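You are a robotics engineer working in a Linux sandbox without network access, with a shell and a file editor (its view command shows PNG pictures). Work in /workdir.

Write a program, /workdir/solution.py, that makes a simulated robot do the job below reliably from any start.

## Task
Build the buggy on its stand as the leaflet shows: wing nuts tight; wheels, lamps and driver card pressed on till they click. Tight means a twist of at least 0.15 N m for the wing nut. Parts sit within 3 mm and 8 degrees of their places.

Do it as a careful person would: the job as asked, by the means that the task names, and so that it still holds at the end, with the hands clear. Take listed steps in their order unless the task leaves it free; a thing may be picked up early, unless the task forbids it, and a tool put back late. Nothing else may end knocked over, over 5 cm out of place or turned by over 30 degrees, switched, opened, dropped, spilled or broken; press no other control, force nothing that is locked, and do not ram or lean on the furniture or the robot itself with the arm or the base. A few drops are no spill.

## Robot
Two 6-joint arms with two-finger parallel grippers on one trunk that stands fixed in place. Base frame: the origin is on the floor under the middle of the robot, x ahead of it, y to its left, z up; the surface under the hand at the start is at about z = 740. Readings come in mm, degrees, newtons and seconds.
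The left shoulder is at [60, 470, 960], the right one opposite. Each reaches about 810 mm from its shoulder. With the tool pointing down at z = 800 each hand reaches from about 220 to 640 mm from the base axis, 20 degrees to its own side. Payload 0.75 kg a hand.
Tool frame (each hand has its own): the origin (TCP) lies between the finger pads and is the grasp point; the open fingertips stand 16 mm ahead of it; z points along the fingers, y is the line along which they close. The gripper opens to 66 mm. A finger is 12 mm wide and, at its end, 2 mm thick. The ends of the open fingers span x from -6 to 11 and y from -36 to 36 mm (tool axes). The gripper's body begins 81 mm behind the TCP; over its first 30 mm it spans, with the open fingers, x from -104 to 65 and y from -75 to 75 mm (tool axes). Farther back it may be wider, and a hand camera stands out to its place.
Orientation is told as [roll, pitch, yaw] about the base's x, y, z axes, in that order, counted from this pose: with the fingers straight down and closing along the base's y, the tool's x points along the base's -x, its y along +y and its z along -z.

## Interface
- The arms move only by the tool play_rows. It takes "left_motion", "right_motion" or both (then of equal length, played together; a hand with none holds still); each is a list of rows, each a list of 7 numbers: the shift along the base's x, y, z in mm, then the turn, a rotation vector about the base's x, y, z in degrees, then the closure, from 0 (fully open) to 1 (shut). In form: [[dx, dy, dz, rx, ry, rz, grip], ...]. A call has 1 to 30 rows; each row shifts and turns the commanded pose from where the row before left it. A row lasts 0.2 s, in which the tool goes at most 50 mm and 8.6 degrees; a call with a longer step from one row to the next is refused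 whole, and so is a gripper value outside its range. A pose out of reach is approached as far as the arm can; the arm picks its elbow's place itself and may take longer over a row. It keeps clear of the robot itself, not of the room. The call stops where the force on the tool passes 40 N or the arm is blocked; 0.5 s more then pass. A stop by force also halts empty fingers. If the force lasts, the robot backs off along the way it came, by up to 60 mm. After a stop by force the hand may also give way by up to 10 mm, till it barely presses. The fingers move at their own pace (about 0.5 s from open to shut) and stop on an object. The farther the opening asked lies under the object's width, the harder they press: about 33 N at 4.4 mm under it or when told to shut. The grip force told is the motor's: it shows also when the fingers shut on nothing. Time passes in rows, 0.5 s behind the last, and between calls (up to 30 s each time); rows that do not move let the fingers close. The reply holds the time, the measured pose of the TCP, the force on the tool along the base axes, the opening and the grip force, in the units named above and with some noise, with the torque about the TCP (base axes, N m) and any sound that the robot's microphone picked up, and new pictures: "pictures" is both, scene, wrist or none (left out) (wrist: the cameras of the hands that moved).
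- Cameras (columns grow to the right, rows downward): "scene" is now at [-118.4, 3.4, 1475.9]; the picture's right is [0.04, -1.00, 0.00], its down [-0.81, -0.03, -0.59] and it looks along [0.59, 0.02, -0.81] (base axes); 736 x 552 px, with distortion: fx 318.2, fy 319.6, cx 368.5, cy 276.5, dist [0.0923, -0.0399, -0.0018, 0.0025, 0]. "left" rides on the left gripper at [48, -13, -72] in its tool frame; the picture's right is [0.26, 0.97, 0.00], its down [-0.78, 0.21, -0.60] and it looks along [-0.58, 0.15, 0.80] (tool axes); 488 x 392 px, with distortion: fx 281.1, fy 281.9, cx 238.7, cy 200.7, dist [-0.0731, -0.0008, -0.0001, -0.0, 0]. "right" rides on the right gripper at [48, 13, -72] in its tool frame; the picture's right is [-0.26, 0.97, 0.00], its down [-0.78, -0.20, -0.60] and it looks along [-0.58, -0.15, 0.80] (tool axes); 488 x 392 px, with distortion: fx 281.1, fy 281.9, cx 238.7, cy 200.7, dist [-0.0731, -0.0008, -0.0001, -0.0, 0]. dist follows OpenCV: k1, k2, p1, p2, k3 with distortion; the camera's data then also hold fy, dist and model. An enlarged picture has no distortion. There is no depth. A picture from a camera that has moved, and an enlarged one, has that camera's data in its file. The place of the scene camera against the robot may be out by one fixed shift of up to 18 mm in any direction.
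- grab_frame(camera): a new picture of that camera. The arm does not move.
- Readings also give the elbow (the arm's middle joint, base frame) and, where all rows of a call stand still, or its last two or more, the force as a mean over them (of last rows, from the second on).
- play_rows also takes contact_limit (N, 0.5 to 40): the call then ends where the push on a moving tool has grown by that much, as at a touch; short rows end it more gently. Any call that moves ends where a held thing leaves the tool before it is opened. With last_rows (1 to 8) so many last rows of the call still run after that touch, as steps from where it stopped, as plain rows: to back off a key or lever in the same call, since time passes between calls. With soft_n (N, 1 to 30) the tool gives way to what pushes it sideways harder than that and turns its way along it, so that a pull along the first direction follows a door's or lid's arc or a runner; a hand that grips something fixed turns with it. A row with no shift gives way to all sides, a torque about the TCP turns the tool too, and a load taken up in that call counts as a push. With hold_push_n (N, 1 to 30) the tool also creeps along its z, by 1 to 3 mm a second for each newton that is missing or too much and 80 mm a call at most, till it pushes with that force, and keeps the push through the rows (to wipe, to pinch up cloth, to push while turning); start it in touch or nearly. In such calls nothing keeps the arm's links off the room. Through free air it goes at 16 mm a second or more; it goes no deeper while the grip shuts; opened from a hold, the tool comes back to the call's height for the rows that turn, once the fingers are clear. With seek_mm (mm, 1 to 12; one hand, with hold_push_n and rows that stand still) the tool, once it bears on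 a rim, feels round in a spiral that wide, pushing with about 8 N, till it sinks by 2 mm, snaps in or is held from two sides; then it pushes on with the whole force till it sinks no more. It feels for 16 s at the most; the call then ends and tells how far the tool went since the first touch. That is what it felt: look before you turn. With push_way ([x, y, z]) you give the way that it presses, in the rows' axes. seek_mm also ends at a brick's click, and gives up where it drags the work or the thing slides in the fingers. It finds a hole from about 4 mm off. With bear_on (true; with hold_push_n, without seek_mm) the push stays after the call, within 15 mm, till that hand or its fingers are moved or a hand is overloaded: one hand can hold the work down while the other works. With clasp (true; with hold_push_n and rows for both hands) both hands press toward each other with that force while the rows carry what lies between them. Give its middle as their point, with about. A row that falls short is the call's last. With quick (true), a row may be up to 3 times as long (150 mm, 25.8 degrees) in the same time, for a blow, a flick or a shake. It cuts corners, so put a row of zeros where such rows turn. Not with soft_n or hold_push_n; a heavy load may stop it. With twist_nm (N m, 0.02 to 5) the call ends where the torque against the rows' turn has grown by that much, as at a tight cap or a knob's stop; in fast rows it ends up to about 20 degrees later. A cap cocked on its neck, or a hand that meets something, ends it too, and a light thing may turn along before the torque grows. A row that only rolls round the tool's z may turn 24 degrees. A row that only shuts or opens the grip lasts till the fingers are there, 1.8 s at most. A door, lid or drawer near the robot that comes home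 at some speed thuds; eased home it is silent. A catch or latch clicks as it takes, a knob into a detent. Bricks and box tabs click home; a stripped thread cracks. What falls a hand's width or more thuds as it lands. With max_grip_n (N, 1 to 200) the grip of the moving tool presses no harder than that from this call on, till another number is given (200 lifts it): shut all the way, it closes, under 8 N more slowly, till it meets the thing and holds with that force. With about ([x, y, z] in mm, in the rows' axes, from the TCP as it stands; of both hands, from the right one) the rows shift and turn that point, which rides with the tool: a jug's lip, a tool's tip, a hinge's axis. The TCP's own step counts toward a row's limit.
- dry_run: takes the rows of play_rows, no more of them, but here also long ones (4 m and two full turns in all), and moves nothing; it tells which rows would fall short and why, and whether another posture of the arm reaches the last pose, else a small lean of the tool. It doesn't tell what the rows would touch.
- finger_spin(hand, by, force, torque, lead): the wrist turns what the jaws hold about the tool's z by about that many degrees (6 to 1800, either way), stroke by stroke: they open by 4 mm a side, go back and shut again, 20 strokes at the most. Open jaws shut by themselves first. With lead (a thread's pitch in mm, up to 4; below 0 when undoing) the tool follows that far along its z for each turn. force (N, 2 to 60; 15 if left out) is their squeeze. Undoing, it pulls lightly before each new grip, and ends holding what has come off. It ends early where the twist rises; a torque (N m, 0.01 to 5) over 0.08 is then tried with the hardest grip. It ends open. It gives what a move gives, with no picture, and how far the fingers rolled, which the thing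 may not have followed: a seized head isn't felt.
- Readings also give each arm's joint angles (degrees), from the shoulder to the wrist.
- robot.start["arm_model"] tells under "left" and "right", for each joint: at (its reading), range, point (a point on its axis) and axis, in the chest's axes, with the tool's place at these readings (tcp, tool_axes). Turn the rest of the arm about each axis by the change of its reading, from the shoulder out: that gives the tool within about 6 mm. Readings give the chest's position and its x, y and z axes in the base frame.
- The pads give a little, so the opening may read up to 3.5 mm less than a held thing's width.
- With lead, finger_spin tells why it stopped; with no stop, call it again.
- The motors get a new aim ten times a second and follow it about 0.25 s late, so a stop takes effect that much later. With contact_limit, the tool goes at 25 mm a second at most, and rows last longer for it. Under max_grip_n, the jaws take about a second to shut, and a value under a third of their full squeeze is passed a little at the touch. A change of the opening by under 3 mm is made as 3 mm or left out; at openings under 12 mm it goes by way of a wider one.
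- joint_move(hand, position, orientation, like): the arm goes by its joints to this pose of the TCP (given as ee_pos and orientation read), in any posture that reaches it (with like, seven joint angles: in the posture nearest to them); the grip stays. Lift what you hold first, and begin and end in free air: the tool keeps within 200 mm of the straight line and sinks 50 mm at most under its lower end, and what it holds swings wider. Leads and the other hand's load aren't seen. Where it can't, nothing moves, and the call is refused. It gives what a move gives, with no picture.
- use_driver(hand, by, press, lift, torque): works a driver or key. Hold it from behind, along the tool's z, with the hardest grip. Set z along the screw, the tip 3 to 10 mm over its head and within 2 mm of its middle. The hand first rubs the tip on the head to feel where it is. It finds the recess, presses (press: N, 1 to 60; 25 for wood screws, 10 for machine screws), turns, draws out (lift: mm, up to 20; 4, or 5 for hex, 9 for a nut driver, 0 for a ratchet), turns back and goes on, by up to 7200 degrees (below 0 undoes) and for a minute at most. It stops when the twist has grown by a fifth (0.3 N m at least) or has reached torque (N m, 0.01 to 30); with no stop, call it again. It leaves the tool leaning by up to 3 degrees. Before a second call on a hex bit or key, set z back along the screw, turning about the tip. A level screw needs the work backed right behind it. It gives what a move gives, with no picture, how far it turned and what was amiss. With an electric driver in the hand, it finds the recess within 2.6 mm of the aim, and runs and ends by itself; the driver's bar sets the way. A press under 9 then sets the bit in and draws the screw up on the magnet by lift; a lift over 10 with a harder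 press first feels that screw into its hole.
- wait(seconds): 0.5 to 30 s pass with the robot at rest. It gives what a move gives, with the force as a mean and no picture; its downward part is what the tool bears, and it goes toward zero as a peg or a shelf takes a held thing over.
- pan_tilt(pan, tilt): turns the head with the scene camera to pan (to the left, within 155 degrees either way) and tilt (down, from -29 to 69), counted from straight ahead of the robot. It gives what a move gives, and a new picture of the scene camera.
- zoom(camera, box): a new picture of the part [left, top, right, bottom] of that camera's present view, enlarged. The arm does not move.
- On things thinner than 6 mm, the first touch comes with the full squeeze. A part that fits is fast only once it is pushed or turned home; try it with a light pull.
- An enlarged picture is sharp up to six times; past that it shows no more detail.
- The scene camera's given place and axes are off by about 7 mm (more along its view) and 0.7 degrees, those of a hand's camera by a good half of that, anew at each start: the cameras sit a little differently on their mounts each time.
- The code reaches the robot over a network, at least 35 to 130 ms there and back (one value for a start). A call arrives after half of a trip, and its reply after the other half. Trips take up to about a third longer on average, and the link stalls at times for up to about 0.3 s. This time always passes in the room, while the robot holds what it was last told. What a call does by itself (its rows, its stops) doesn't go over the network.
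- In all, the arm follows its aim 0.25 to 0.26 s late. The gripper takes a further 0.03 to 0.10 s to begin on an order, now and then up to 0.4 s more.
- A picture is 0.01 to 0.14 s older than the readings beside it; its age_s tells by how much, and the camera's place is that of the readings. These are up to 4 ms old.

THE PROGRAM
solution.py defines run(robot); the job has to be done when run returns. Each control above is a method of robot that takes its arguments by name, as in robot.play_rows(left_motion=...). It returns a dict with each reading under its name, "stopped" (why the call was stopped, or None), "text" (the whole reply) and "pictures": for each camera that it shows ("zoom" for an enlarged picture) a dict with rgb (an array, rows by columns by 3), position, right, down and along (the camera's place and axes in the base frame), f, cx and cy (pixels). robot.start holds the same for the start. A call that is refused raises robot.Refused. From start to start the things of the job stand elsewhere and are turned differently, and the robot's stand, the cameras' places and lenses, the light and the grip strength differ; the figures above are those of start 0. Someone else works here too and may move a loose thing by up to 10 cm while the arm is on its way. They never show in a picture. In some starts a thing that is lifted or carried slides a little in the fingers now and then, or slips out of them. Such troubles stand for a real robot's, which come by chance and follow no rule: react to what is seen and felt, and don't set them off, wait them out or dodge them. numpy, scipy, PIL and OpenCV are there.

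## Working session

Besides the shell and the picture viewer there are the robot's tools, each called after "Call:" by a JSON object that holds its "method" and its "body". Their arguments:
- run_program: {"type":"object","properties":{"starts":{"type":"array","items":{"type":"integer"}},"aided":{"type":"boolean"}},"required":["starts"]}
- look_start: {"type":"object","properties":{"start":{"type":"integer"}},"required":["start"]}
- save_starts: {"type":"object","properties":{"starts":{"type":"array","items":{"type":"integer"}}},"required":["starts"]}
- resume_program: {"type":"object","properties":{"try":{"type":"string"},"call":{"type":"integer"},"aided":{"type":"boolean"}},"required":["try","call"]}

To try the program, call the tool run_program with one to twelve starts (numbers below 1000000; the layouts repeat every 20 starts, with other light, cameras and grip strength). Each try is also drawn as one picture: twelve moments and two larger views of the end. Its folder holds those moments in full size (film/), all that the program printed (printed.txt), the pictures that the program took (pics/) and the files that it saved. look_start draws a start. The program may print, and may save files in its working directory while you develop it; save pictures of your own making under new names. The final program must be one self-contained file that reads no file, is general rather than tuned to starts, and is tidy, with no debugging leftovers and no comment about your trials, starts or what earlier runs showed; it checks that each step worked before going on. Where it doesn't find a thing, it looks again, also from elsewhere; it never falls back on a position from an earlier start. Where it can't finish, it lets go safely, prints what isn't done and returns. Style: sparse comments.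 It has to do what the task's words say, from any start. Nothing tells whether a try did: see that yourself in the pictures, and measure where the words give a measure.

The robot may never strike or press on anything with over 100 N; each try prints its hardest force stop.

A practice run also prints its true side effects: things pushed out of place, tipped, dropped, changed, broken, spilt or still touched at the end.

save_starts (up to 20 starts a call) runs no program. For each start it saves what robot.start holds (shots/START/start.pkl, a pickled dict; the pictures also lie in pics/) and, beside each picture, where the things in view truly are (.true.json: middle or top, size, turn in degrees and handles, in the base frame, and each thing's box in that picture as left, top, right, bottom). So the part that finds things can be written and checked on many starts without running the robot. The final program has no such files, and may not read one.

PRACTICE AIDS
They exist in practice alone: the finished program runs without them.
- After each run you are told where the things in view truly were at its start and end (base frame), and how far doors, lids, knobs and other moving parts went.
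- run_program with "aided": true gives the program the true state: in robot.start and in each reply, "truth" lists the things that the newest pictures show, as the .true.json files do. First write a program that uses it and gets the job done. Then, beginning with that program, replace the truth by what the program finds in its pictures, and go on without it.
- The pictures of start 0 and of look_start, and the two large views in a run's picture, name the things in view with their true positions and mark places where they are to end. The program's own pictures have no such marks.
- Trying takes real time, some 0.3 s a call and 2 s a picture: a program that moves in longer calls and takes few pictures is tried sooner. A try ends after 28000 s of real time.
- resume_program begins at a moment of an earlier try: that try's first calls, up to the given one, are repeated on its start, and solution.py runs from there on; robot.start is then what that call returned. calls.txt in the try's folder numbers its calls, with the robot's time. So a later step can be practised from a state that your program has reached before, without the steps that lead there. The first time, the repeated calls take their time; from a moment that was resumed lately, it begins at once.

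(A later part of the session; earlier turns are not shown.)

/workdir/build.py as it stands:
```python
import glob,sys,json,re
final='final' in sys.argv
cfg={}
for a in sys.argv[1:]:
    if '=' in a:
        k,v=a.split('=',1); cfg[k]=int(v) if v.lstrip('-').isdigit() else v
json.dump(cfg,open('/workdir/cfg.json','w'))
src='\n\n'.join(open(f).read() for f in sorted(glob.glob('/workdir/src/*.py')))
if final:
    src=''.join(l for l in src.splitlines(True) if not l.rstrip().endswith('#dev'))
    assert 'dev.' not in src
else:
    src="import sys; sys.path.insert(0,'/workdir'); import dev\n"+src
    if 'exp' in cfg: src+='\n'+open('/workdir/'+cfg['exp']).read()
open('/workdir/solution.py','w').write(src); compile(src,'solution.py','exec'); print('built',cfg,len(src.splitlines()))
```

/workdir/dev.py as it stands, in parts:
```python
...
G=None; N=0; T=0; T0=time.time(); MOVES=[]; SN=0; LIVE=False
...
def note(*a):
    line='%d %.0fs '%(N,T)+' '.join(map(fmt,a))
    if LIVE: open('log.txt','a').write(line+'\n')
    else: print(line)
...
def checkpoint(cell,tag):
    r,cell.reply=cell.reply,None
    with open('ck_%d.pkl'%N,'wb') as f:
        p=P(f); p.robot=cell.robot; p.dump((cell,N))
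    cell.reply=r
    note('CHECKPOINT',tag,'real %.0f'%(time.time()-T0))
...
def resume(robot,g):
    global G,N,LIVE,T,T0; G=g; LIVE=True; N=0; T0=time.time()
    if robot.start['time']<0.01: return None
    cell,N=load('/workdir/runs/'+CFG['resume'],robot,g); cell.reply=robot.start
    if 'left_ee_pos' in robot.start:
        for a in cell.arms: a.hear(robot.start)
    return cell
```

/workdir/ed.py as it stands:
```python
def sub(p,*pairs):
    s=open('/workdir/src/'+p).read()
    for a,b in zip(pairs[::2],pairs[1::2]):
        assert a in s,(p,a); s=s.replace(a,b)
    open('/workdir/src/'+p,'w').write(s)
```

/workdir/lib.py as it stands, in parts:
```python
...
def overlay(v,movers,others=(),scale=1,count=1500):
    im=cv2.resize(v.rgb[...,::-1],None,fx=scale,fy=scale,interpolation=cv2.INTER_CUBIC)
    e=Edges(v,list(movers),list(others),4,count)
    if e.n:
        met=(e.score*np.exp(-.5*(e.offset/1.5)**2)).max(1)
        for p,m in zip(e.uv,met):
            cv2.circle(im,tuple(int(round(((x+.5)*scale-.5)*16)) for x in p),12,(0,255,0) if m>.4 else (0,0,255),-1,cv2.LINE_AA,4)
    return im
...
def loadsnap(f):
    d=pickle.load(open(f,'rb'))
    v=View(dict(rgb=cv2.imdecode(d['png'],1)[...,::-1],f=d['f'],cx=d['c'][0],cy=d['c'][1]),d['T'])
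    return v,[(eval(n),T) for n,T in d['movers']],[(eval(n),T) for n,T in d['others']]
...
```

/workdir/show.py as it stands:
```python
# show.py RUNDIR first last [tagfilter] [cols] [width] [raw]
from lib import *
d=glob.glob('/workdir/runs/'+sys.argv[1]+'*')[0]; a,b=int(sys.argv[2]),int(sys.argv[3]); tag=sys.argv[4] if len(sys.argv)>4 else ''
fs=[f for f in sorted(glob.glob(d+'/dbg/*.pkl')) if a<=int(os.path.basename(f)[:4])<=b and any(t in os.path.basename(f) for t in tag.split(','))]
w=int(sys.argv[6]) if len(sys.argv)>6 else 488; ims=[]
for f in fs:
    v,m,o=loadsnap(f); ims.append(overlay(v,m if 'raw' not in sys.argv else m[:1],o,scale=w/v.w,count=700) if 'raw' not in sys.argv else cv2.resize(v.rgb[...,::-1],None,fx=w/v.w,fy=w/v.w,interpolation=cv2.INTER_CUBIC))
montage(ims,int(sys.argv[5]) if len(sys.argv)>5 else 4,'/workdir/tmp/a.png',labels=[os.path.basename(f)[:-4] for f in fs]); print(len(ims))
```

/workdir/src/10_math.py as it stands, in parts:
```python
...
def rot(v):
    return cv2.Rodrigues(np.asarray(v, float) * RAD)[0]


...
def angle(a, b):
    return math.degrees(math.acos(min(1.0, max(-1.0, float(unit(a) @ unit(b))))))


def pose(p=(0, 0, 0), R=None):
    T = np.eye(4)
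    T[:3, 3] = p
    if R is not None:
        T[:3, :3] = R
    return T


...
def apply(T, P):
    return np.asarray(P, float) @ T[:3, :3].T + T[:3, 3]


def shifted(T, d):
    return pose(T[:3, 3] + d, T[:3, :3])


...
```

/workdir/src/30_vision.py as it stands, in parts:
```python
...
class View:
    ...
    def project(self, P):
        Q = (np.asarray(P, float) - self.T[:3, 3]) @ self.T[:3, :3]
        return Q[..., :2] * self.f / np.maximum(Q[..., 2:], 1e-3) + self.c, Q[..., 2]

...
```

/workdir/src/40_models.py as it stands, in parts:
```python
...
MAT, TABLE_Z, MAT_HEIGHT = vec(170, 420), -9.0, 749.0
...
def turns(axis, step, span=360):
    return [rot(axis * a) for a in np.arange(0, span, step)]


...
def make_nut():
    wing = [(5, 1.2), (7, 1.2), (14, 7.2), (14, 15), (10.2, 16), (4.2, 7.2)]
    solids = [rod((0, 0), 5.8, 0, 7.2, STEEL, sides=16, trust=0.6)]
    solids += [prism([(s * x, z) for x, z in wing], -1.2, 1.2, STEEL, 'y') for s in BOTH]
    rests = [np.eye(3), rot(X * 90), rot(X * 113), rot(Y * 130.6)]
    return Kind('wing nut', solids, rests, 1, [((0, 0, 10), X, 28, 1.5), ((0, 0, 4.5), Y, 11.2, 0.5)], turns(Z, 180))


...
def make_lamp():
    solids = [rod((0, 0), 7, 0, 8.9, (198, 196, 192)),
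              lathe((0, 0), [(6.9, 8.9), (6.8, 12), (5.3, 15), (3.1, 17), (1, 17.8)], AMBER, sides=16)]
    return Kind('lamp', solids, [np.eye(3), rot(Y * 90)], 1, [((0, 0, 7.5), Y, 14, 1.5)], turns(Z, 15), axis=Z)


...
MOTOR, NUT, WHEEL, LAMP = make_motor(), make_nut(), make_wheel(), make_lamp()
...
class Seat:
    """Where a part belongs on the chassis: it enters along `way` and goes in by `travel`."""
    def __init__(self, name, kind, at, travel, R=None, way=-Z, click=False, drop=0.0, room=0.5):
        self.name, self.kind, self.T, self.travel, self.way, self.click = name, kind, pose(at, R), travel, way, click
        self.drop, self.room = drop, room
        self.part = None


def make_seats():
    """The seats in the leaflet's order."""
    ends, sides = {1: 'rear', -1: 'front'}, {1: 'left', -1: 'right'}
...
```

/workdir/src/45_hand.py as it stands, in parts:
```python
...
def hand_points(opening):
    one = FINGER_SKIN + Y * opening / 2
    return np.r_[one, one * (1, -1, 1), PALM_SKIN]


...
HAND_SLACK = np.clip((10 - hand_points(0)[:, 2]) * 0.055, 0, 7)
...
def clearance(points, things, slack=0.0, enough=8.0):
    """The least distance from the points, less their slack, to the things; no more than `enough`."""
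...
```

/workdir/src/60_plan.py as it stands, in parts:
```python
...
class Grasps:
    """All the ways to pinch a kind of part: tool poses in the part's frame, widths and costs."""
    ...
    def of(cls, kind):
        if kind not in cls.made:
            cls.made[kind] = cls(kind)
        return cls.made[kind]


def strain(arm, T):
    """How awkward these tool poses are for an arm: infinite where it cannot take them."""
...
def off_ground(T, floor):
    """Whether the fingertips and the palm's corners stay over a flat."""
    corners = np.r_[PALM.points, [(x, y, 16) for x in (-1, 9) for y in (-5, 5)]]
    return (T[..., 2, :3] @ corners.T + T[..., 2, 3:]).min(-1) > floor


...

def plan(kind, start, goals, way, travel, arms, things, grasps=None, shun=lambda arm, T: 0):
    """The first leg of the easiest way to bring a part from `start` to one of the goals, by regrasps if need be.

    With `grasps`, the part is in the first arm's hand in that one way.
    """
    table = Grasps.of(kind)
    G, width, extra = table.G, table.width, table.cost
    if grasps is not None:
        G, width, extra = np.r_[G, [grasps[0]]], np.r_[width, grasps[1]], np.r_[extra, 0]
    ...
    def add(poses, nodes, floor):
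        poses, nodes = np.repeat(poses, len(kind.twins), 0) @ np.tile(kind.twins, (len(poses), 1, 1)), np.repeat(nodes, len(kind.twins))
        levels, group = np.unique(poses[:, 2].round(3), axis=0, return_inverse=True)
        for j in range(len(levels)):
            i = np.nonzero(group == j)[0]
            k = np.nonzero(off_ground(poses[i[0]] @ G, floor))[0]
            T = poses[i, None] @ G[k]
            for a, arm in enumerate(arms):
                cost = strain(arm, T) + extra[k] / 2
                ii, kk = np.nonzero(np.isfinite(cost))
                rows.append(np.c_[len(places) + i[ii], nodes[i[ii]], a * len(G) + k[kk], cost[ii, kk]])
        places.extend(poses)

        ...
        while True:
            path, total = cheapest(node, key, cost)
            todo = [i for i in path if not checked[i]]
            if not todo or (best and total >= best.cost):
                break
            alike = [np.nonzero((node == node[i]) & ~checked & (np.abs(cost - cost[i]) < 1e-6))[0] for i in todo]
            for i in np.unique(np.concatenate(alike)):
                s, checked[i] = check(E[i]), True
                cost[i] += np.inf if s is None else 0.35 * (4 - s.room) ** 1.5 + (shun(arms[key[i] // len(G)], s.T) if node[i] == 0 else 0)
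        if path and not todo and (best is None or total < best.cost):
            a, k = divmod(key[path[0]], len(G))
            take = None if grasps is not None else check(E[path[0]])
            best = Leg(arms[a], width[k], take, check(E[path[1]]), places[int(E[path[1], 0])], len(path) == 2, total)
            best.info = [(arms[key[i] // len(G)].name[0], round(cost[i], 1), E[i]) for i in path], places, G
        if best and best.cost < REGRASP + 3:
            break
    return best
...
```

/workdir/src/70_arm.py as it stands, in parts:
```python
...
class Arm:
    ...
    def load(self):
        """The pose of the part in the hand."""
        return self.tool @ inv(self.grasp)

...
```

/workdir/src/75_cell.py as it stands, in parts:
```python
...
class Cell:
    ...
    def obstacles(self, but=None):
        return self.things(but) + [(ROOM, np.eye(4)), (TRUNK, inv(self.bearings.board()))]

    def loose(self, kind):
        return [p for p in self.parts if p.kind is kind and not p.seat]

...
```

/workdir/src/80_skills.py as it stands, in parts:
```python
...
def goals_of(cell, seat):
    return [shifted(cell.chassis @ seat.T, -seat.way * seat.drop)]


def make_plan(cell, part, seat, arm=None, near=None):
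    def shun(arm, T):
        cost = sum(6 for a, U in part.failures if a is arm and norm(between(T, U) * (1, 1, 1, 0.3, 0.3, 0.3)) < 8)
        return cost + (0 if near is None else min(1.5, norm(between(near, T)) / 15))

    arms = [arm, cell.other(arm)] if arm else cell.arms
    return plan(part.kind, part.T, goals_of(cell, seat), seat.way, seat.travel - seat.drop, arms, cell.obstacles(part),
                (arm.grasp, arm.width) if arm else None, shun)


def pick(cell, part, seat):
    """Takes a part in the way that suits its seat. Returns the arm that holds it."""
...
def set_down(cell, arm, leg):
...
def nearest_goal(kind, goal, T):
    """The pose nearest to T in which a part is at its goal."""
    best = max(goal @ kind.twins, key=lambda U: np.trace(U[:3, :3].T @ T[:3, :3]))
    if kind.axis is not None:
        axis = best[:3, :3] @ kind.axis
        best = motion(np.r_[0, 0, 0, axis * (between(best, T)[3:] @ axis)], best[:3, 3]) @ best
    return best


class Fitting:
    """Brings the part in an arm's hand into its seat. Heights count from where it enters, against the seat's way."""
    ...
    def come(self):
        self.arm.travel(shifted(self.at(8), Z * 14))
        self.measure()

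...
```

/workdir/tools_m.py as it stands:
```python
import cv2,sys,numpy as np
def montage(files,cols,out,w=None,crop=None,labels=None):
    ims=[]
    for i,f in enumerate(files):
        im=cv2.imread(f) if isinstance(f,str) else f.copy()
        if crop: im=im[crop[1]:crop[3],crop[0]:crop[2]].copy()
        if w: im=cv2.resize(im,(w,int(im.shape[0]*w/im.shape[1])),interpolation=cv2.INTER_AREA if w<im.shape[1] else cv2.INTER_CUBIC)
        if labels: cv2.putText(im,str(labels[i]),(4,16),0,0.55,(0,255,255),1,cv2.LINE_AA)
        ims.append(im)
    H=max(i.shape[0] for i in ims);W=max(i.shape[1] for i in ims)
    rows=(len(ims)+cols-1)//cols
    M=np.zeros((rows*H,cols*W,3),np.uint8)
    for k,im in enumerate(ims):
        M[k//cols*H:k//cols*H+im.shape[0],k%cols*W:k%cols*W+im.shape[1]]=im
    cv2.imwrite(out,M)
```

```bash
cd /workdir; grep -hE "ENTERED|PLACED|CHECK|leg|pinch" runs/020_start{0,4,12,6}/log.txt | cut -c1-120; grep -E "  |ENTERED" runs/020_start4/log.txt | tail -42 | cut -c1-130
```

```text
15 36s CHECKPOINT start real 74
15 36s leg rear left motor left 1.08 True lean 29.99 open 34.70 [0.0 0.0 1.0]
22 48s pinch off [0.4 -0.7 0.4 -0.1 0.0 0.2]
35 61s ENTERED rear left motor 1
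40 65s PLACED rear left motor [0.1 -0.3 0.2 1.3 -0.6 -0.1] 0.61
40 65s CHECKPOINT rear left motor real 128
40 65s leg rear right motor right 6.64 True lean 37.51 open 20.40 [0.0 0.0 1.0]
50 85s pinch off [0.7 -0.5 0.2 0.1 -0.1 -0.1]
69 104s ENTERED rear right motor 2
74 108s PLACED rear right motor [-0.2 0.2 -0.2 -1.1 0.2 0.4] 0.63
74 108s CHECKPOINT rear right motor real 201
74 108s leg front left motor left 1.20 True lean 14.97 open 34.70 [0.0 0.0 1.0]
81 126s pinch off [-0.4 0.4 0.9 -0.1 -0.1 0.0]
98 143s ENTERED front left motor 2
103 147s PLACED front left motor [-0.4 -0.1 0.2 0.8 0.5 0.2] 0.59
103 147s CHECKPOINT front left motor real 274
103 147s leg front right motor right 1.11 True lean 29.96 open 34.70 [0.0 0.0 1.0]
110 165s pinch off [-0.5 -0.1 -0.4 -0.1 0.0 -0.2]
137 191s ENTERED front right motor 5
142 195s PLACED front right motor [0.6 -0.3 -0.7 -6.2 -0.9 -0.6] 0.53
142 195s CHECKPOINT front right motor real 386
142 195s leg rear clamp bar left 1.39 True lean 38.05 open 32.00 [0.0 0.0 1.0]
148 210s pinch off [-0.0 -0.2 0.9 -0.2 0.1 0.1]
159 226s ENTERED rear clamp bar 0
164 230s PLACED rear clamp bar [0.4 0.5 1.6 0.9 0.1 -0.2] 0.66
164 230s CHECKPOINT rear clamp bar real 474
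164 230s leg front clamp bar left 0.09 True lean 7.20 open 32.00 [0.0 0.0 1.0]
172 243s pinch off [0.1 -1.0 -0.3 0.1 -0.1 -0.4]
185 257s ENTERED front clamp bar 1
190 261s PLACED front clamp bar [0.0 -0.3 0.2 0.1 0.0 0.1] 0.70
190 261s CHECKPOINT front clamp bar real 546
15 34s CHECKPOINT start real 71
15 34s leg rear left motor left 1.85 True lean 30.00 open 34.70 [0.0 0.0 1.0]
22 46s pinch off [0.8 0.5 -0.4 -0.1 -0.2 0.4]
32 54s ENTERED rear left motor 0
37 58s PLACED rear left motor [0.3 0.2 0.2 0.8 -0.5 0.2] 0.75
37 58s CHECKPOINT rear left motor real 118
37 58s leg rear right motor right 3.50 True lean 22.50 open 34.70 [0.0 0.0 1.0]
47 77s pinch off [-1.6 -1.1 -2.1 -0.2 0.4 -0.1]
57 92s leg rear right motor right 1.12 True lean 37.52 open 34.70 [0.0 0.0 1.0]
63 98s pinch off [-0.4 -0.0 0.9 -0.0 -0.1 -0.0]
77 113s ENTERED rear right motor 1
82 117s PLACED rear right motor [0.3 0.2 0.1 0.2 -0.2 -0.0] 0.67
82 117s CHECKPOINT rear right motor real 218
82 117s leg front left motor left 1.12 True lean 22.47 open 34.70 [0.0 0.0 1.0]
89 134s pinch off [0.2 0.1 0.1 -0.3 -0.0 0.1]
99 143s ENTERED front left motor 0
104 146s PLACED front left motor [0.5 -0.2 0.4 -0.3 -0.1 0.1] 0.56
104 146s CHECKPOINT front left motor real 271
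104 146s leg front right motor right 1.11 True lean 22.48 open 34.70 [0.0 0.0 1.0]
111 163s pinch off [0.1 -0.2 -0.2 0.1 -0.2 -0.1]
122 172s ENTERED front right motor 0
127 176s PLACED front right motor [0.5 -0.3 -0.5 -6.5 -0.6 -0.7] 0.61
127 176s CHECKPOINT front right motor real 342
127 176s leg rear clamp bar left 2.98 True lean 44.58 open 32.00 [0.0 0.0 1.0]
134 191s pinch off [0.7 -0.9 -0.1 -0.1 0.0 -0.3]
165 221s ENTERED rear clamp bar 7
170 225s PLACED rear clamp bar [-0.4 -0.1 1.2 0.7 -0.1 -0.1] 0.64
170 225s CHECKPOINT rear clamp bar real 475
170 225s leg front clamp bar left 0.31 True lean 22.07 open 32.00 [0.0 0.0 1.0]
176 232s pinch off [0.2 -0.4 0.1 0.1 0.3 -0.0]
193 248s ENTERED front clamp bar 2
198 252s PLACED front clamp bar [0.1 -0.1 0.8 -0.2 0.6 0.1] 0.77
198 252s CHECKPOINT front clamp bar real 551
15 34s CHECKPOINT start real 69
15 34s leg rear left motor left 0.79 True lean 22.50 open 34.70 [0.0 0.0 1.0]
21 45s pinch off [0.3 0.5 0.3 -0.0 0.1 -0.1]
31 54s ENTERED rear left motor 0
36 58s PLACED rear left motor [0.5 -0.4 0.1 -0.5 -0.5 -0.2] 0.59
36 58s CHECKPOINT rear left motor real 117
36 58s leg rear right motor right 2.09 True lean 37.51 open 34.70 [0.0 0.0 1.0]
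42 74s pinch off [-0.3 0.0 0.9 0.3 0.1 -0.2]
60 92s ENTERED rear right motor 3
65 96s PLACED rear right motor [-0.4 0.1 0.3 1.4 -0.1 -0.5] 0.71
65 96s CHECKPOINT rear right motor real 186
65 96s leg front left motor left 0.79 True lean 7.52 open 34.70 [0.0 0.0 1.0]
71 110s pinch off [0.0 0.4 0.5 0.1 -0.1 0.0]
81 119s ENTERED front left motor 0
86 122s PLACED front left motor [0.6 0.3 -1.5 1.2 0.1 0.2] 0.63
86 122s CHECKPOINT front left motor real 233
86 122s leg front right motor right 1.58 True lean 14.99 open 34.70 [0.0 0.0 1.0]
93 135s pinch off [0.3 0.0 0.1 -0.1 0.0 0.1]
104 145s ENTERED front right motor 0
109 150s PLACED front right motor [1.5 -0.4 -1.4 -0.5 -0.6 0.4] 0.69
109 150s CHECKPOINT front right motor real 294
109 150s leg rear clamp bar left 0.26 True lean 22.14 open 32.00 [0.0 0.0 1.0]
115 162s pinch off [0.2 0.7 0.5 0.2 0.2 0.1]
130 177s ENTERED rear clamp bar 2
135 182s PLACED rear clamp bar [-0.2 -0.5 1.0 0.1 1.1 -0.3] 0.72
135 182s CHECKPOINT rear clamp bar real 378
135 182s leg front clamp bar left 0.00 True lean 0.94 open 32.00 [0.0 0.0 1.0]
142 190s pinch off [0.4 0.1 0.5 -0.0 -0.0 0.0]
152 203s ENTERED front clamp bar 0
157 208s PLACED front clamp bar [0.6 -0.3 0.2 0.1 -4.3 0.0] 0.76
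157 208s CHECKPOINT front clamp bar real 444
15 36s CHECKPOINT start real 74
15 36s leg rear left motor left 2.70 True lean 29.99 open 34.70 [0.0 0.0 1.0]
22 49s pinch off [0.1 -0.9 -0.3 -0.1 0.1 0.0]
31 57s ENTERED rear left motor 0
36 61s PLACED rear left motor [0.2 -0.3 0.4 1.5 -0.4 0.1] 0.65
36 61s CHECKPOINT rear left motor real 125
141 199s    seen aside [-0.6 2.4 0.0] h [6.1 6.0] turn [0.2 -0.0 0.2] F [-13.7 8.8 2.8]
142 200s    creep aside [-0.2 2.5 0.0] h [2.3 2.2] turn [0.3 -0.0 0.3] F [-15.1 8.8 4.4]
143 200s    creep aside [0.6 2.2 0.0] h [2.1 2.0] turn [0.2 -0.2 0.3] F [-14.8 9.7 5.0]
144 202s    glide aside [-0.0 2.3 0.0] h [3.1 3.0] turn [0.2 -0.5 -0.1] F [-15.9 9.9 2.1]
145 202s    creep aside [0.5 2.1 0.0] h [2.2 2.1] turn [0.3 -0.5 -0.1] F [-15.8 10.7 3.3]
146 204s    glide aside [-0.8 2.4 0.0] h [3.1 3.0] turn [0.1 -0.1 0.2] F [-16.4 9.6 3.4]
147 205s    creep aside [0.3 1.5 0.0] h [1.5 1.4] turn [0.0 -0.3 0.1] F [-16.1 10.3 3.7]
148 206s    glide aside [-0.5 1.9 0.0] h [3.6 3.5] turn [0.1 -0.2 -0.0] F [-16.4 10.2 2.7]
149 206s    seen aside [-0.5 2.0 0.0] h [3.7 3.6] turn [0.2 -0.2 -0.0] F [-16.4 10.2 2.7]
150 207s    creep aside [-0.7 2.0 0.0] h [2.3 2.2] turn [0.2 -0.1 0.0] F [-13.8 8.0 3.5]
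151 208s    creep aside [0.4 1.4 0.0] h [0.1 0.0] turn [0.1 -0.1 -0.1] F [-16.2 10.0 3.5]
152 210s    glide aside [-0.3 2.4 0.0] h [4.3 4.2] turn [0.2 -0.3 0.1] F [-16.3 11.0 3.0]
153 210s    creep aside [0.1 2.0 0.0] h [1.8 1.8] turn [0.2 -0.2 0.2] F [-15.1 10.5 4.0]
154 212s    glide aside [-1.6 2.9 0.0] h [3.1 3.1] turn [0.1 -0.1 0.1] F [-13.4 8.6 3.8]
155 213s    creep aside [-0.4 1.6 0.0] h [1.8 1.9] turn [-0.1 -0.3 0.0] F [-16.5 9.7 3.1]
156 214s    glide aside [2.1 3.4 0.0] h [3.1 3.1] turn [0.1 -0.4 0.2] F [-6.2 4.2 1.7]
157 214s    seen aside [2.4 2.9 0.0] h [3.2 3.2] turn [-0.0 -0.5 0.2] F [-6.2 4.2 1.7]
158 215s    creep aside [1.7 1.8 0.0] h [2.3 2.3] turn [0.1 -0.4 0.3] F [-15.4 11.1 2.7]
159 216s    creep aside [0.6 -0.2 0.0] h [2.0 2.0] turn [-0.0 -0.5 0.3] F [-14.6 10.9 3.2]
160 217s    stroke aside [1.0 -0.6 0.0] h [1.5 1.5] turn [-0.0 -0.5 0.5] F [-15.0 12.5 6.6]
161 218s    glide aside [1.0 2.4 0.0] h [3.6 3.6] turn [0.1 0.0 0.4] F [-15.8 11.6 3.3]
162 219s    creep aside [-0.3 1.0 0.0] h [2.4 2.4] turn [0.1 0.0 0.3] F [-14.9 9.8 3.9]
163 220s    creep aside [-0.1 0.6 0.0] h [0.7 0.7] turn [0.0 0.1 0.2] F [-14.6 9.7 4.2]
164 221s    stroke aside [0.7 -0.5 0.0] h [-2.6 -2.6] turn [-0.1 0.2 0.3] F [-15.8 10.9 4.3]
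165 221s    seen aside [0.5 -0.4 0.0] h [-2.6 -2.6] turn [0.1 0.3 0.3] F [-15.8 10.9 4.3]
165 221s ENTERED rear clamp bar 7
167 222s    seen aside [-0.6 -0.0 0.0] h [-15.6 -15.7] turn [0.3 0.5 -0.2] F [-7.4 5.1 6.8]
181 238s    seen aside [-5.3 0.1 0.0] h [21.6 21.7] turn [-0.3 0.5 -0.6] F [-9.1 8.9 2.2]
182 240s    glide aside [-0.8 -0.4 0.0] h [7.6 7.8] turn [-0.6 -0.4 0.5] F [-6.4 6.6 2.6]
183 240s    seen aside [-0.8 -0.4 0.0] h [7.3 7.5] turn [-0.5 -0.4 0.4] F [-6.4 6.6 2.6]
184 240s    creep aside [-0.7 -0.6 0.0] h [2.8 3.0] turn [-0.4 -0.3 0.4] F [-7.3 6.7 2.7]
185 241s    creep aside [-0.7 -0.6 0.0] h [-0.5 -0.4] turn [-0.2 -0.2 0.4] F [-11.1 9.8 2.0]
186 242s    stroke aside [0.2 -1.0 0.0] h [-1.0 -0.8] turn [-0.4 -0.3 0.3] F [-7.0 6.1 2.8]
187 243s    glide aside [-0.2 0.3 0.0] h [4.8 4.8] turn [-0.1 -0.4 0.3] F [-5.2 4.9 2.5]
188 244s    creep aside [-2.0 -0.4 0.0] h [1.1 1.2] turn [-0.1 0.3 0.3] F [-10.8 10.1 2.9]
189 245s    stroke aside [-1.1 -1.1 0.0] h [0.4 0.6] turn [-0.3 0.1 0.0] F [-11.2 10.8 5.8]
190 246s    glide aside [-0.0 -0.1 0.0] h [4.7 4.8] turn [-0.4 -0.3 0.0] F [-9.4 8.7 1.4]
191 247s    creep aside [-1.2 0.3 0.0] h [0.8 0.8] turn [-0.1 0.1 -0.0] F [-9.7 8.9 2.4]
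192 248s    stroke aside [-0.9 0.0 0.0] h [-3.8 -3.8] turn [0.0 0.2 -0.1] F [-10.1 9.8 2.2]
193 248s    seen aside [-0.2 0.2 0.0] h [-3.3 -3.5] turn [0.4 0.2 0.0] F [-10.1 9.8 2.2]
193 248s ENTERED front clamp bar 2
195 249s    seen aside [-0.1 0.1 0.0] h [-15.9 -15.8] turn [-0.2 -0.2 0.2] F [1.0 -2.3 6.7]
```

```bash
cd /workdir
python - <<'E'
from ed import sub
sub('80_skills.py',"    return [shifted(cell.chassis @ seat.T, -seat.way * seat.drop)]",
"""    goal = shifted(cell.chassis @ seat.T, -seat.way * seat.drop)
    return [goal @ pose(R=R) for R in turns(Z, 15, 180 if seat.kind is NUT else 1)]""")
E
cat > e4.py <<'E'
def run(robot):
    cell=dev.resume(robot,globals())
    seat=cell.seats[7]; seat.drop=10.6
    part=min(cell.loose(NUT),key=lambda p:-p.T[0,3])
    for _ in range(4):
        arm=pick(cell,part,seat)
        leg=make_plan(cell,part,seat,arm)
        dev.note('plan',leg.last,leg.cost,'lean',angle(leg.leave.T[:3,2],-Z),leg.width)
        if leg.last: break
        set_down(cell,arm,leg)
    cell.leg=leg; cell.arm=arm
    f=Fitting(cell,arm,seat,shifted(leg.to,-Z*10.6))
    f.come(); cell.f=f
    dev.checkpoint(cell,'nut over')
E
python - <<'E'
from ed import sub
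sub('80_skills.py',"""    best = max(goal @ kind.twins, key=lambda U: np.trace(U[:3, :3].T @ T[:3, :3]))
    if kind.axis is not None:
        axis = best[:3, :3] @ kind.axis
""","""    best = max(goal @ kind.twins, key=lambda U: np.trace(U[:3, :3].T @ T[:3, :3]))
    if kind.axis is not None or kind is NUT:
        axis = best[:3, :3] @ (Z if kind is NUT else kind.axis)
""")
E
python build.py exp=e4.py resume=020_start12/ck_157.pkl
```

```text
built {'exp': 'e4.py', 'resume': '020_start12/ck_157.pkl'} 1811
```

Call:
{"method": "resume_program", "body": {"try": "020_start12", "call": 157}}

```text
start 12: the program crashed; ended at 208 s after 0 calls; force stops 0; side effects: none; picture: runs/021_start12/film.png
truly, at the start (base frame, mm): yellow drive motor middle [355.0, 282.0, 760.0], turned 0.0 degrees; yellow drive motor middle [485.0, 282.0, 760.0], turned 180.0 degrees; yellow drive motor middle [355.0, -182.0, 760.0], turned 0.0 degrees; yellow drive motor middle [485.0, -182.0, 760.0], turned -180.0 degrees; teal clamp bar middle [407.0, 390.0, 760.0], turned -90.0 degrees; teal clamp bar middle [459.0, 390.0, 760.0], turned -90.0 degrees; grey bumper middle [479.0, 467.0, 755.0], turned 180.0 degrees; block battery middle [409.0, -246.0, 773.0], turned 46.0 degrees; flag mast middle [530.0, -303.0, 801.0], turned -90.0 degrees; red wheel middle [313.0, 184.0, 775.0], turned 0.0 degrees; red wheel middle [403.0, 184.0, 775.0], turned -180.0 degrees; red wheel middle [313.0, -84.0, 775.0], turned 0.0 degrees; red wheel middle [403.0, -84.0, 775.0], turned 180.0 degrees; wing nut middle [371.0, 399.0, 755.0], turned -50.0 degrees; amber lamp middle [373.0, -368.0, 756.0], turned -81.0 degrees; wing nut middle [307.0, 403.0, 755.0], turned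 -132.0 degrees
truly, at the end (base frame, mm): yellow drive motor middle [394.0, 90.0, 781.0], turned 0.0 degrees; yellow drive motor middle [477.0, 90.0, 781.0], turned 180.0 degrees; yellow drive motor middle [395.0, 10.0, 781.0], turned 0.0 degrees; yellow drive motor middle [477.0, 10.0, 781.0], turned 180.0 degrees; teal clamp bar middle [381.0, 49.0, 795.0], turned 90.0 degrees; teal clamp bar middle [490.0, 50.0, 795.0], turned -90.0 degrees; grey bumper middle [479.0, 467.0, 755.0], turned 179.0 degrees; block battery middle [409.0, -246.0, 773.0], turned 46.0 degrees; flag mast middle [530.0, -303.0, 801.0], turned -90.0 degrees; red wheel middle [313.0, 184.0, 775.0], turned 0.0 degrees; red wheel middle [403.0, 184.0, 775.0], turned 180.0 degrees; red wheel middle [313.0, -84.0, 775.0], turned 0.0 degrees; red wheel middle [403.0, -84.0, 775.0], turned -180.0 degrees; wing nut middle [371.0, 399.0, 755.0], turned -50.0 degrees; amber lamp middle [373.0, -368.0, 756.0], turned -81.0 degrees; wing nut middle [307.0, 403.0, 755.0], turned -132.0 degrees
Traceback (most recent call last):
  File "solution.py", line 1803, in run
    arm=pick(cell,part,seat)
  File "solution.py", line 1625, in pick
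    raise Trouble(f'there is no way to take the {part.kind.name}')
<run_path>.Trouble: there is no way to take the wing nut
```

```bash
cd /workdir && export OMP_NUM_THREADS=1 && cat >> lib.py <<'E'
def ck(path):
    return dev.load('/workdir/runs/'+path,None,globals())[0]
E
cat > t36.py <<'E'
from lib import *
import time
cell=ck('020_start12/ck_157.pkl'); seat=cell.seats[7]; seat.drop=10.6
tb=Grasps.of(NUT); print(len(tb.G))
for part in cell.loose(NUT):
    print(part.T, part.T[2,:3])
    things=cell.obstacles(part)
    T=part.T@tb.G; ok=off_ground(T,TABLE_Z)
    for arm in cell.arms:
        st=strain(arm,T); i=np.nonzero(ok&np.isfinite(st))[0]
        print(arm.name,len(i),[(int(k),tb.width[k],round(angle(T[k,:3,2],-Z)),round(angle(tb.G[k,:3,2],-Z)),round(clearance(apply(T[k],hand_points(tb.width[k]+5)),things,HAND_SLACK,4),1)) for k in i])
    t=time.time(); leg=make_plan(cell,part,seat); print(leg and leg.info[0],time.time()-t)
E
python t36.py | sed 's/np.float64//g'; python show.py 020_start12 0 12 survey 1 1800 raw
```

```text
192
[[  -0.67   -0.     -0.74 -102.8 ]
 [  -0.74   -0.      0.67  348.81]
 [  -0.      1.     -0.      5.86]
 [   0.      0.      0.      1.  ]] [-0.  1. -0.]
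left 13 [(0, (28.0), 0, 90, 4.0), (1, (28.0), 8, 83, 3.6), (4, (28.0), 30, 60, -21.9), (5, (28.0), 38, 52, -32.2), (6, (28.0), 45, 45, -35.8), (48, (28.0), 0, 90, 4.0), (49, (28.0), 8, 83, 3.6), (90, (28.0), 45, 135, -7.6), (91, (28.0), 37, 128, 1.5), (92, (28.0), 30, 120, 1.9), (93, (28.0), 22, 112, 2.4), (94, (28.0), 15, 105, 3.0), (95, (28.0), 7, 98, 3.6)]
right 0 []
None 0.18464350700378418
[[  0.7   -0.26  -0.66 -38.34]
 [ -0.71  -0.26  -0.65 356.76]
 [ -0.01   0.93  -0.37   8.01]
 [  0.     0.     0.     1.  ]] [-0.01  0.93 -0.37]
left 27 [(0, (28.0), 21, 90, 1.0), (1, (28.0), 29, 83, 0.4), (2, (28.0), 36, 75, -0.0), (3, (28.0), 44, 68, -6.6), (38, (28.0), 54, 165, -10.3), (39, (28.0), 46, 158, -2.1), (40, (28.0), 39, 150, -0.1), (41, (28.0), 31, 143, 0.4), (42, (28.0), 24, 135, 0.8), (43, (28.0), 16, 128, 1.4), (44, (28.0), 9, 120, 2.0), (45, (28.0), 1, 112, 2.6), (46, (28.0), 7, 105, 2.1), (47, (28.0), 14, 98, 1.5), (48, (28.0), 21, 90, 1.0), (49, (28.0), 29, 83, 0.5), (50, (28.0), 36, 75, 0.0), (51, (28.0), 44, 68, -0.1), (87, (28.0), 46, 158, -3.6), (88, (28.0), 39, 150, -0.1), (89, (28.0), 31, 143, 0.3), (90, (28.0), 24, 135, 0.8), (91, (28.0), 16, 128, 1.4), (92, (28.0), 9, 120, 2.0), (93, (28.0), 1, 112, 2.6), (94, (28.0), 7, 105, 2.2), (95, (28.0), 14, 98, 1.6)]
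right 0 []
None 0.16788959503173828
1
```

View /workdir/tmp/a.png

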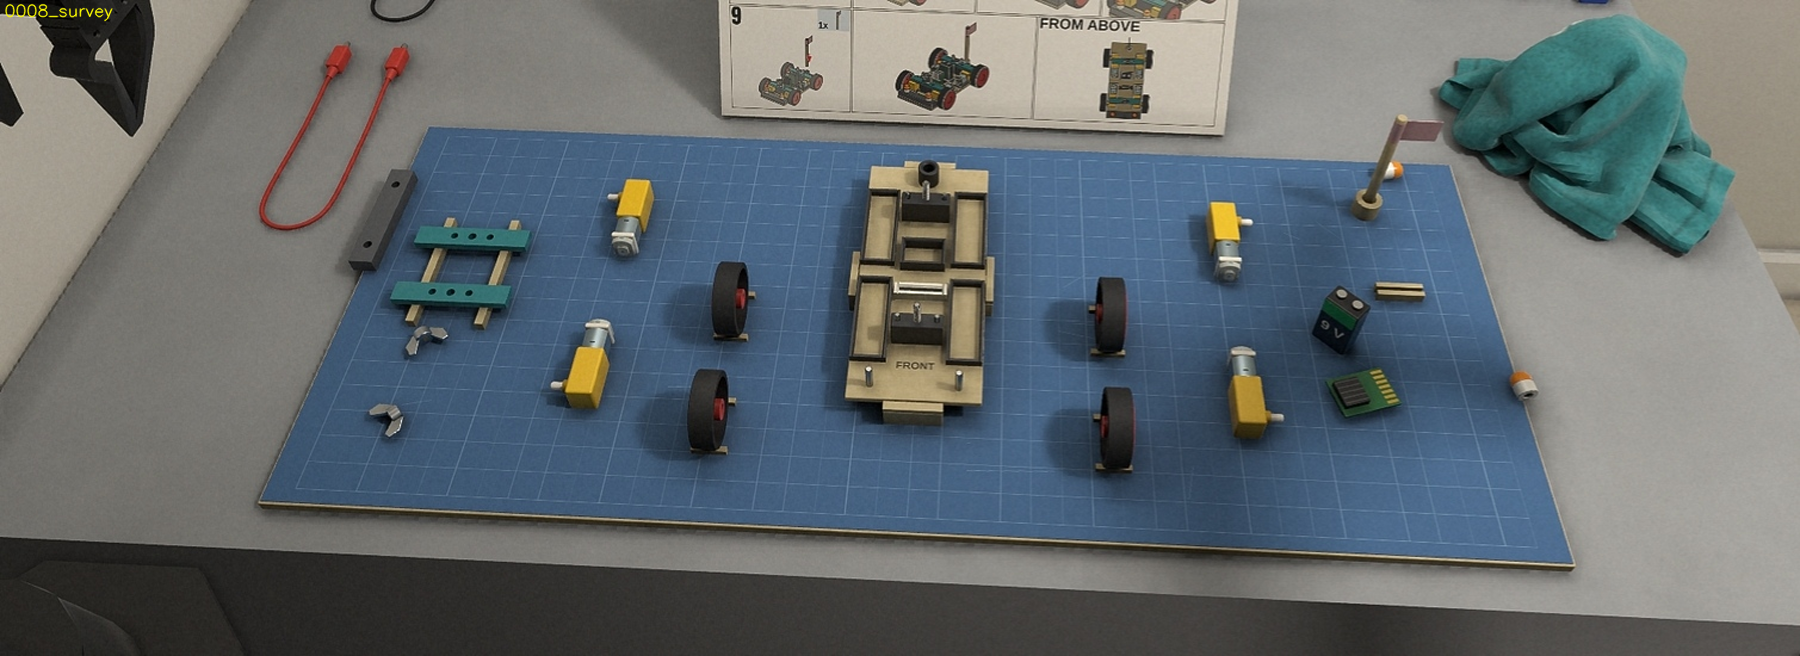

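```bash
cd /workdir && export OMP_NUM_THREADS=1 && python - <<'E'
from ed import sub
sub('40_models.py',"solids, rests, 1, [((0, 0, 10), X, 28, 1.5),","solids, rests, 2, [((0, 0, 10.5), X, 28, 0.7),",
"[np.eye(3), rot(Y * 90)], 1, [((0, 0, 7.5)","[np.eye(3), rot(Y * 90)], 2, [((0, 0, 7.5)")
E
cat > t36.py <<'E'
from lib import *
import time
for c in('020_start12/ck_157.pkl','020_start0/ck_190.pkl','020_start4/ck_198.pkl'):
  cell=ck(c)
  for seat in cell.seats[6:8]:
    seat.drop=10.6
    for part in cell.loose(NUT):
        t=time.time(); leg=make_plan(cell,part,seat); print(c[:11],seat.name,part.T[2,:3],leg and [(a,k,round(angle((leg.info[1][int(e[0])]@leg.info[2][int(e[2])%len(leg.info[2])])[:3,2],-Z))) for a,k,e in leg.info[0]],leg and leg.width,round(time.time()-t,1))
E
python t36.py | sed 's/np.float64//g'
```

```text
020_start12 rear wing nut [-0.  1. -0.] [('l', (0.2), 0), ('l', (2.7), 0), ('l', (4.9), 30), ('l', (0.9), 60)] 28.0 1.8
020_start12 rear wing nut [-0.01  0.93 -0.37] [('l', (0.7), 7), ('l', (2.8), 15), ('r', (4.9), 30), ('r', (0.9), 60)] 28.0 2.2
020_start12 front wing nut [-0.  1. -0.] [('l', (0.2), 0), ('l', (2.7), 0), ('l', (3.5), 23), ('l', (1.2), 68)] 28.0 1.6
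020_start12 front wing nut [-0.01  0.93 -0.37] [('l', (0.7), 7), ('l', (2.8), 15), ('r', (3.5), 23), ('r', (1.2), 68)] 28.0 2.2
020_start0/ rear wing nut [-0.01  1.   -0.01] [('l', (2.8), 31), ('l', (0.9), 60)] 28.0 0.1
020_start0/ rear wing nut [0.01 1.   0.02] [('l', (2.7), 29), ('l', (0.9), 60)] 28.0 0.1
020_start0/ front wing nut [-0.01  1.   -0.01] [('l', (1.2), 23), ('l', (1.2), 68)] 28.0 0.0
020_start0/ front wing nut [0.01 1.   0.02] [('l', (1.2), 21), ('l', (1.2), 68)] 28.0 0.0
020_start4/ rear wing nut [ 0.    1.   -0.01] [('l', (3.3), 31), ('l', (1.5), 60)] 28.0 0.1
020_start4/ rear wing nut [0.01 1.   0.02] [('l', (2.6), 29), ('l', (1.5), 60)] 28.0 0.1
020_start4/ front wing nut [ 0.    1.   -0.01] [('l', (1.4), 23), ('l', (1.2), 68)] 28.0 0.0
020_start4/ front wing nut [0.01 1.   0.02] [('l', (1.2), 21), ('l', (1.2), 68)] 28.0 0.0
```

```bash
cd /workdir && export OMP_NUM_THREADS=1 && python - <<'E'
from ed import sub
sub('60_plan.py',"grasps=None, shun=lambda arm, T: 0):","grasps=None, shun=lambda arm, T: 0, fuss=lambda arm, T: 0):",
"cost[i] += np.inf if s is None else 0.35 * (4 - s.room) ** 1.5 + (shun(arms[key[i] // len(G)], s.T) if node[i] == 0 else 0)",
"cost[i] += np.inf if s is None else 0.35 * (4 - s.room) ** 1.5 + (shun(arms[key[i] // len(G)], s.T) if node[i] == 0 else 0)",
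"                cost = strain(arm, T) + extra[k] / 2\n","                cost = strain(arm, T) + extra[k] / 2 + (fuss(arm, T) if nodes[0] == 1 else 0)\n")
sub('80_skills.py',"(arm.grasp, arm.width) if arm else None, shun)","(arm.grasp, arm.width) if arm else None, shun, seat.fuss)")
sub('40_models.py',"        self.part = None\n","        self.part = None\n\n    def fuss(self, arm, T):\n        return 0\n")
E
cat > e4.py <<'E'
Seat.fuss=lambda s,arm,T: 300*(1+T[...,2,2])
def run(robot):
    cell=dev.resume(robot,globals())
    seat=cell.seats[7]; seat.drop=10.6
    part=min(cell.loose(NUT),key=lambda p:p.T[0,3])
    for _ in range(4):
        arm=pick(cell,part,seat)
        leg=make_plan(cell,part,seat,arm)
        dev.note('plan',leg.last,leg.cost,'lean',angle(leg.leave.T[:3,2],-Z),leg.width)
        if leg.last: break
        set_down(cell,arm,leg)
    cell.leg=leg; cell.arm=arm
    f=Fitting(cell,arm,seat,shifted(leg.to,-Z*10.6))
    f.come(); cell.f=f
    dev.checkpoint(cell,'nut over')
E
python build.py exp=e4.py resume=020_start12/ck_157.pkl; sed -i 's/^for c in/Seat.fuss=lambda s,arm,T: 300*(1+T[...,2,2])\nfor c in/' t36.py; python t36.py | sed 's/np.float64//g' | head -4
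```

```text
built {'exp': 'e4.py', 'resume': '020_start12/ck_157.pkl'} 1815
020_start12 rear wing nut [-0.  1. -0.] [('l', (0.2), 0), ('l', (2.7), 0), ('l', (10.2), 45), ('l', (3.1), 45), ('l', (2.7), 8), ('l', (5.5), 8)] 28.0 3.4
020_start12 rear wing nut [-0.01  0.93 -0.37] [('l', (0.7), 7), ('l', (2.8), 15), ('l', (10.3), 45), ('l', (3.1), 45), ('l', (2.7), 8), ('l', (5.5), 8)] 28.0 3.7
020_start12 front wing nut [-0.  1. -0.] [('l', (0.2), 0), ('l', (2.7), 0), ('l', (10.2), 45), ('l', (3.1), 45), ('l', (2.5), 0), ('l', (0.0), 0)] 28.0 2.2
020_start12 front wing nut [-0.01  0.93 -0.37] [('l', (0.7), 7), ('l', (2.8), 15), ('l', (10.3), 45), ('l', (3.1), 45), ('l', (2.5), 0), ('l', (0.0), 0)] 28.0 2.3
```

Call:
{"method": "resume_program", "body": {"try": "020_start12", "call": 157}}

```text
start 12: the program crashed; ended at 213 s after 2 calls; force stops 0; side effects: none; picture: runs/022_start12/film.png
truly, at the start (base frame, mm): yellow drive motor middle [355.0, 282.0, 760.0], turned 0.0 degrees; yellow drive motor middle [485.0, 282.0, 760.0], turned 180.0 degrees; yellow drive motor middle [355.0, -182.0, 760.0], turned 0.0 degrees; yellow drive motor middle [485.0, -182.0, 760.0], turned -180.0 degrees; teal clamp bar middle [407.0, 390.0, 760.0], turned -90.0 degrees; teal clamp bar middle [459.0, 390.0, 760.0], turned -90.0 degrees; grey bumper middle [479.0, 467.0, 755.0], turned 180.0 degrees; block battery middle [409.0, -246.0, 773.0], turned 46.0 degrees; flag mast middle [530.0, -303.0, 801.0], turned -90.0 degrees; red wheel middle [313.0, 184.0, 775.0], turned 0.0 degrees; red wheel middle [403.0, 184.0, 775.0], turned -180.0 degrees; red wheel middle [313.0, -84.0, 775.0], turned 0.0 degrees; red wheel middle [403.0, -84.0,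 775.0], turned 180.0 degrees; wing nut middle [371.0, 399.0, 755.0], turned -50.0 degrees; amber lamp middle [373.0, -368.0, 756.0], turned -81.0 degrees; wing nut middle [307.0, 403.0, 755.0], turned -132.0 degrees
truly, at the end (base frame, mm): yellow drive motor middle [394.0, 90.0, 781.0], turned 0.0 degrees; yellow drive motor middle [477.0, 90.0, 781.0], turned 180.0 degrees; yellow drive motor middle [395.0, 10.0, 781.0], turned 0.0 degrees; yellow drive motor middle [477.0, 10.0, 781.0], turned 180.0 degrees; teal clamp bar middle [381.0, 49.0, 795.0], turned 90.0 degrees; teal clamp bar middle [490.0, 50.0, 795.0], turned -90.0 degrees; grey bumper middle [479.0, 467.0, 755.0], turned 179.0 degrees; block battery middle [409.0, -246.0, 773.0], turned 46.0 degrees; flag mast middle [530.0, -303.0, 801.0], turned -90.0 degrees; red wheel middle [313.0, 184.0, 775.0], turned 0.0 degrees; red wheel middle [403.0, 184.0, 775.0], turned 180.0 degrees; red wheel middle [313.0, -84.0, 775.0], turned 0.0 degrees; red wheel middle [403.0, -84.0, 775.0], turned -180.0 degrees; wing nut middle [371.0, 399.0, 755.0], turned -50.0 degrees; amber lamp middle [373.0, -368.0, 756.0], turned -81.0 degrees; wing nut middle [307.0, 403.0, 755.0], turned -132.0 degrees
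Traceback (most recent call last):
  File "solution.py", line 1807, in run
    arm=pick(cell,part,seat)
  File "solution.py", line 1636, in pick
    raise Trouble(f'the {part.kind.name} is not where it was')
<run_path>.Trouble: the wing nut is not where it was
```

```bash
cd /workdir && export OMP_NUM_THREADS=1 && cat runs/022_start12/log.txt; cat > crop.py <<'E'
# crop.py RUN first last tags half(px) zoom cols : crops round the first mover, raw | overlay
from lib import *
d=glob.glob('/workdir/runs/'+sys.argv[1]+'*')[0]; a,b=int(sys.argv[2]),int(sys.argv[3]); tag=sys.argv[4]; h=int(sys.argv[5]); k=float(sys.argv[6])
fs=[f for f in sorted(glob.glob(d+'/dbg/*.pkl')) if a<=int(os.path.basename(f)[:4])<=b and any(t in os.path.basename(f) for t in tag.split(','))]
ims=[];L=[]
for f in fs:
    v,m,o=loadsnap(f); c=v.project(apply(m[0][1],m[0][0].centre))[0]*k
    for im in ([cv2.resize(v.rgb[...,::-1],None,fx=k,fy=k,interpolation=cv2.INTER_CUBIC)] if 'one' not in sys.argv else [])+([overlay(v,m,o,scale=k,count=1500)] if 'raw' not in sys.argv else []):
        ims.append(cv2.getRectSubPix(im,(int(2*h*k),)*2,tuple(map(float,c)))); L.append(os.path.basename(f)[:-4])
montage(ims,int(sys.argv[7]),'/workdir/tmp/a.png',labels=L); print(len(ims),v.w,v.f)
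E
python crop.py 022 0 999 part 80 3 2
```

```text
157 0s leg front wing nut left 18.76 False lean 0.26 open 44.00 [0.0 0.0 1.0]
158 213s key stopped None
158 213s key text time: 213.3
left_ee_pos: [308.2, 403.7, 805.0]
left_orientation: [0.5, 1.3, -38.
158 213s key time 213.3
158 213s key left_ee_pos [308.2, 403.7, 805.0]
158 213s key left_orientation [0.5, 1.3, -38.5]
158 213s key left_contact_force [-2.0, -0.3, 3.8]
158 213s key left_moment [-0.01, 0.09, -0.02]
158 213s key left_grip_width 44.4
158 213s key left_grip_force 0.0
158 213s key left_joint angles [15.7, 6.1, 0.0, 139.5, -1.6, 35.5, -21.5]
158 213s key left_elbow [146.9, 445.0, 1252.2]
158 213s key right_ee_pos [327.6, -490.7, 1029.3]
158 213s key right_orientation [-0.2, 0.4, -0.1]
158 213s key right_contact_force [0.1, 0.4, 0.5]
158 213s key right_moment [-0.02, 0.01, -0.1]
158 213s key right_grip_width 34.8
158 213s key right_grip_force 0.0
158 213s key right_joint angles [-4.2, -16.6, 0.0, 113.4, -0.3, 83.6, -4.1]
158 213s key right_elbow [32.0, -467.9, 1265.1]
158 213s key left joints allow a turn about the tool's z of [150.0, -190.0]
158 213s key chest position [-0.1, 0.1, 959.9]
158 213s key chest axes [[1.0, 0.0, 0.0], [0.0, 1.0, 0.0], [0.0, 0.0, 1.0]]
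158 213s key head pan, tilt [3.1, 48.1]
158 213s key pictures {}
159 213s look left [-0.9 0.3 -0.2 -0.0 0.0 0.0] [0.7 0.6 0.6 0.2 0.2 0.2] 0.70 321.74 0
159 213s part wing nut [0.1 0.0 -0.2 0.2 1.6 -0.2] 0.36 78.20
2 488 246.9
```

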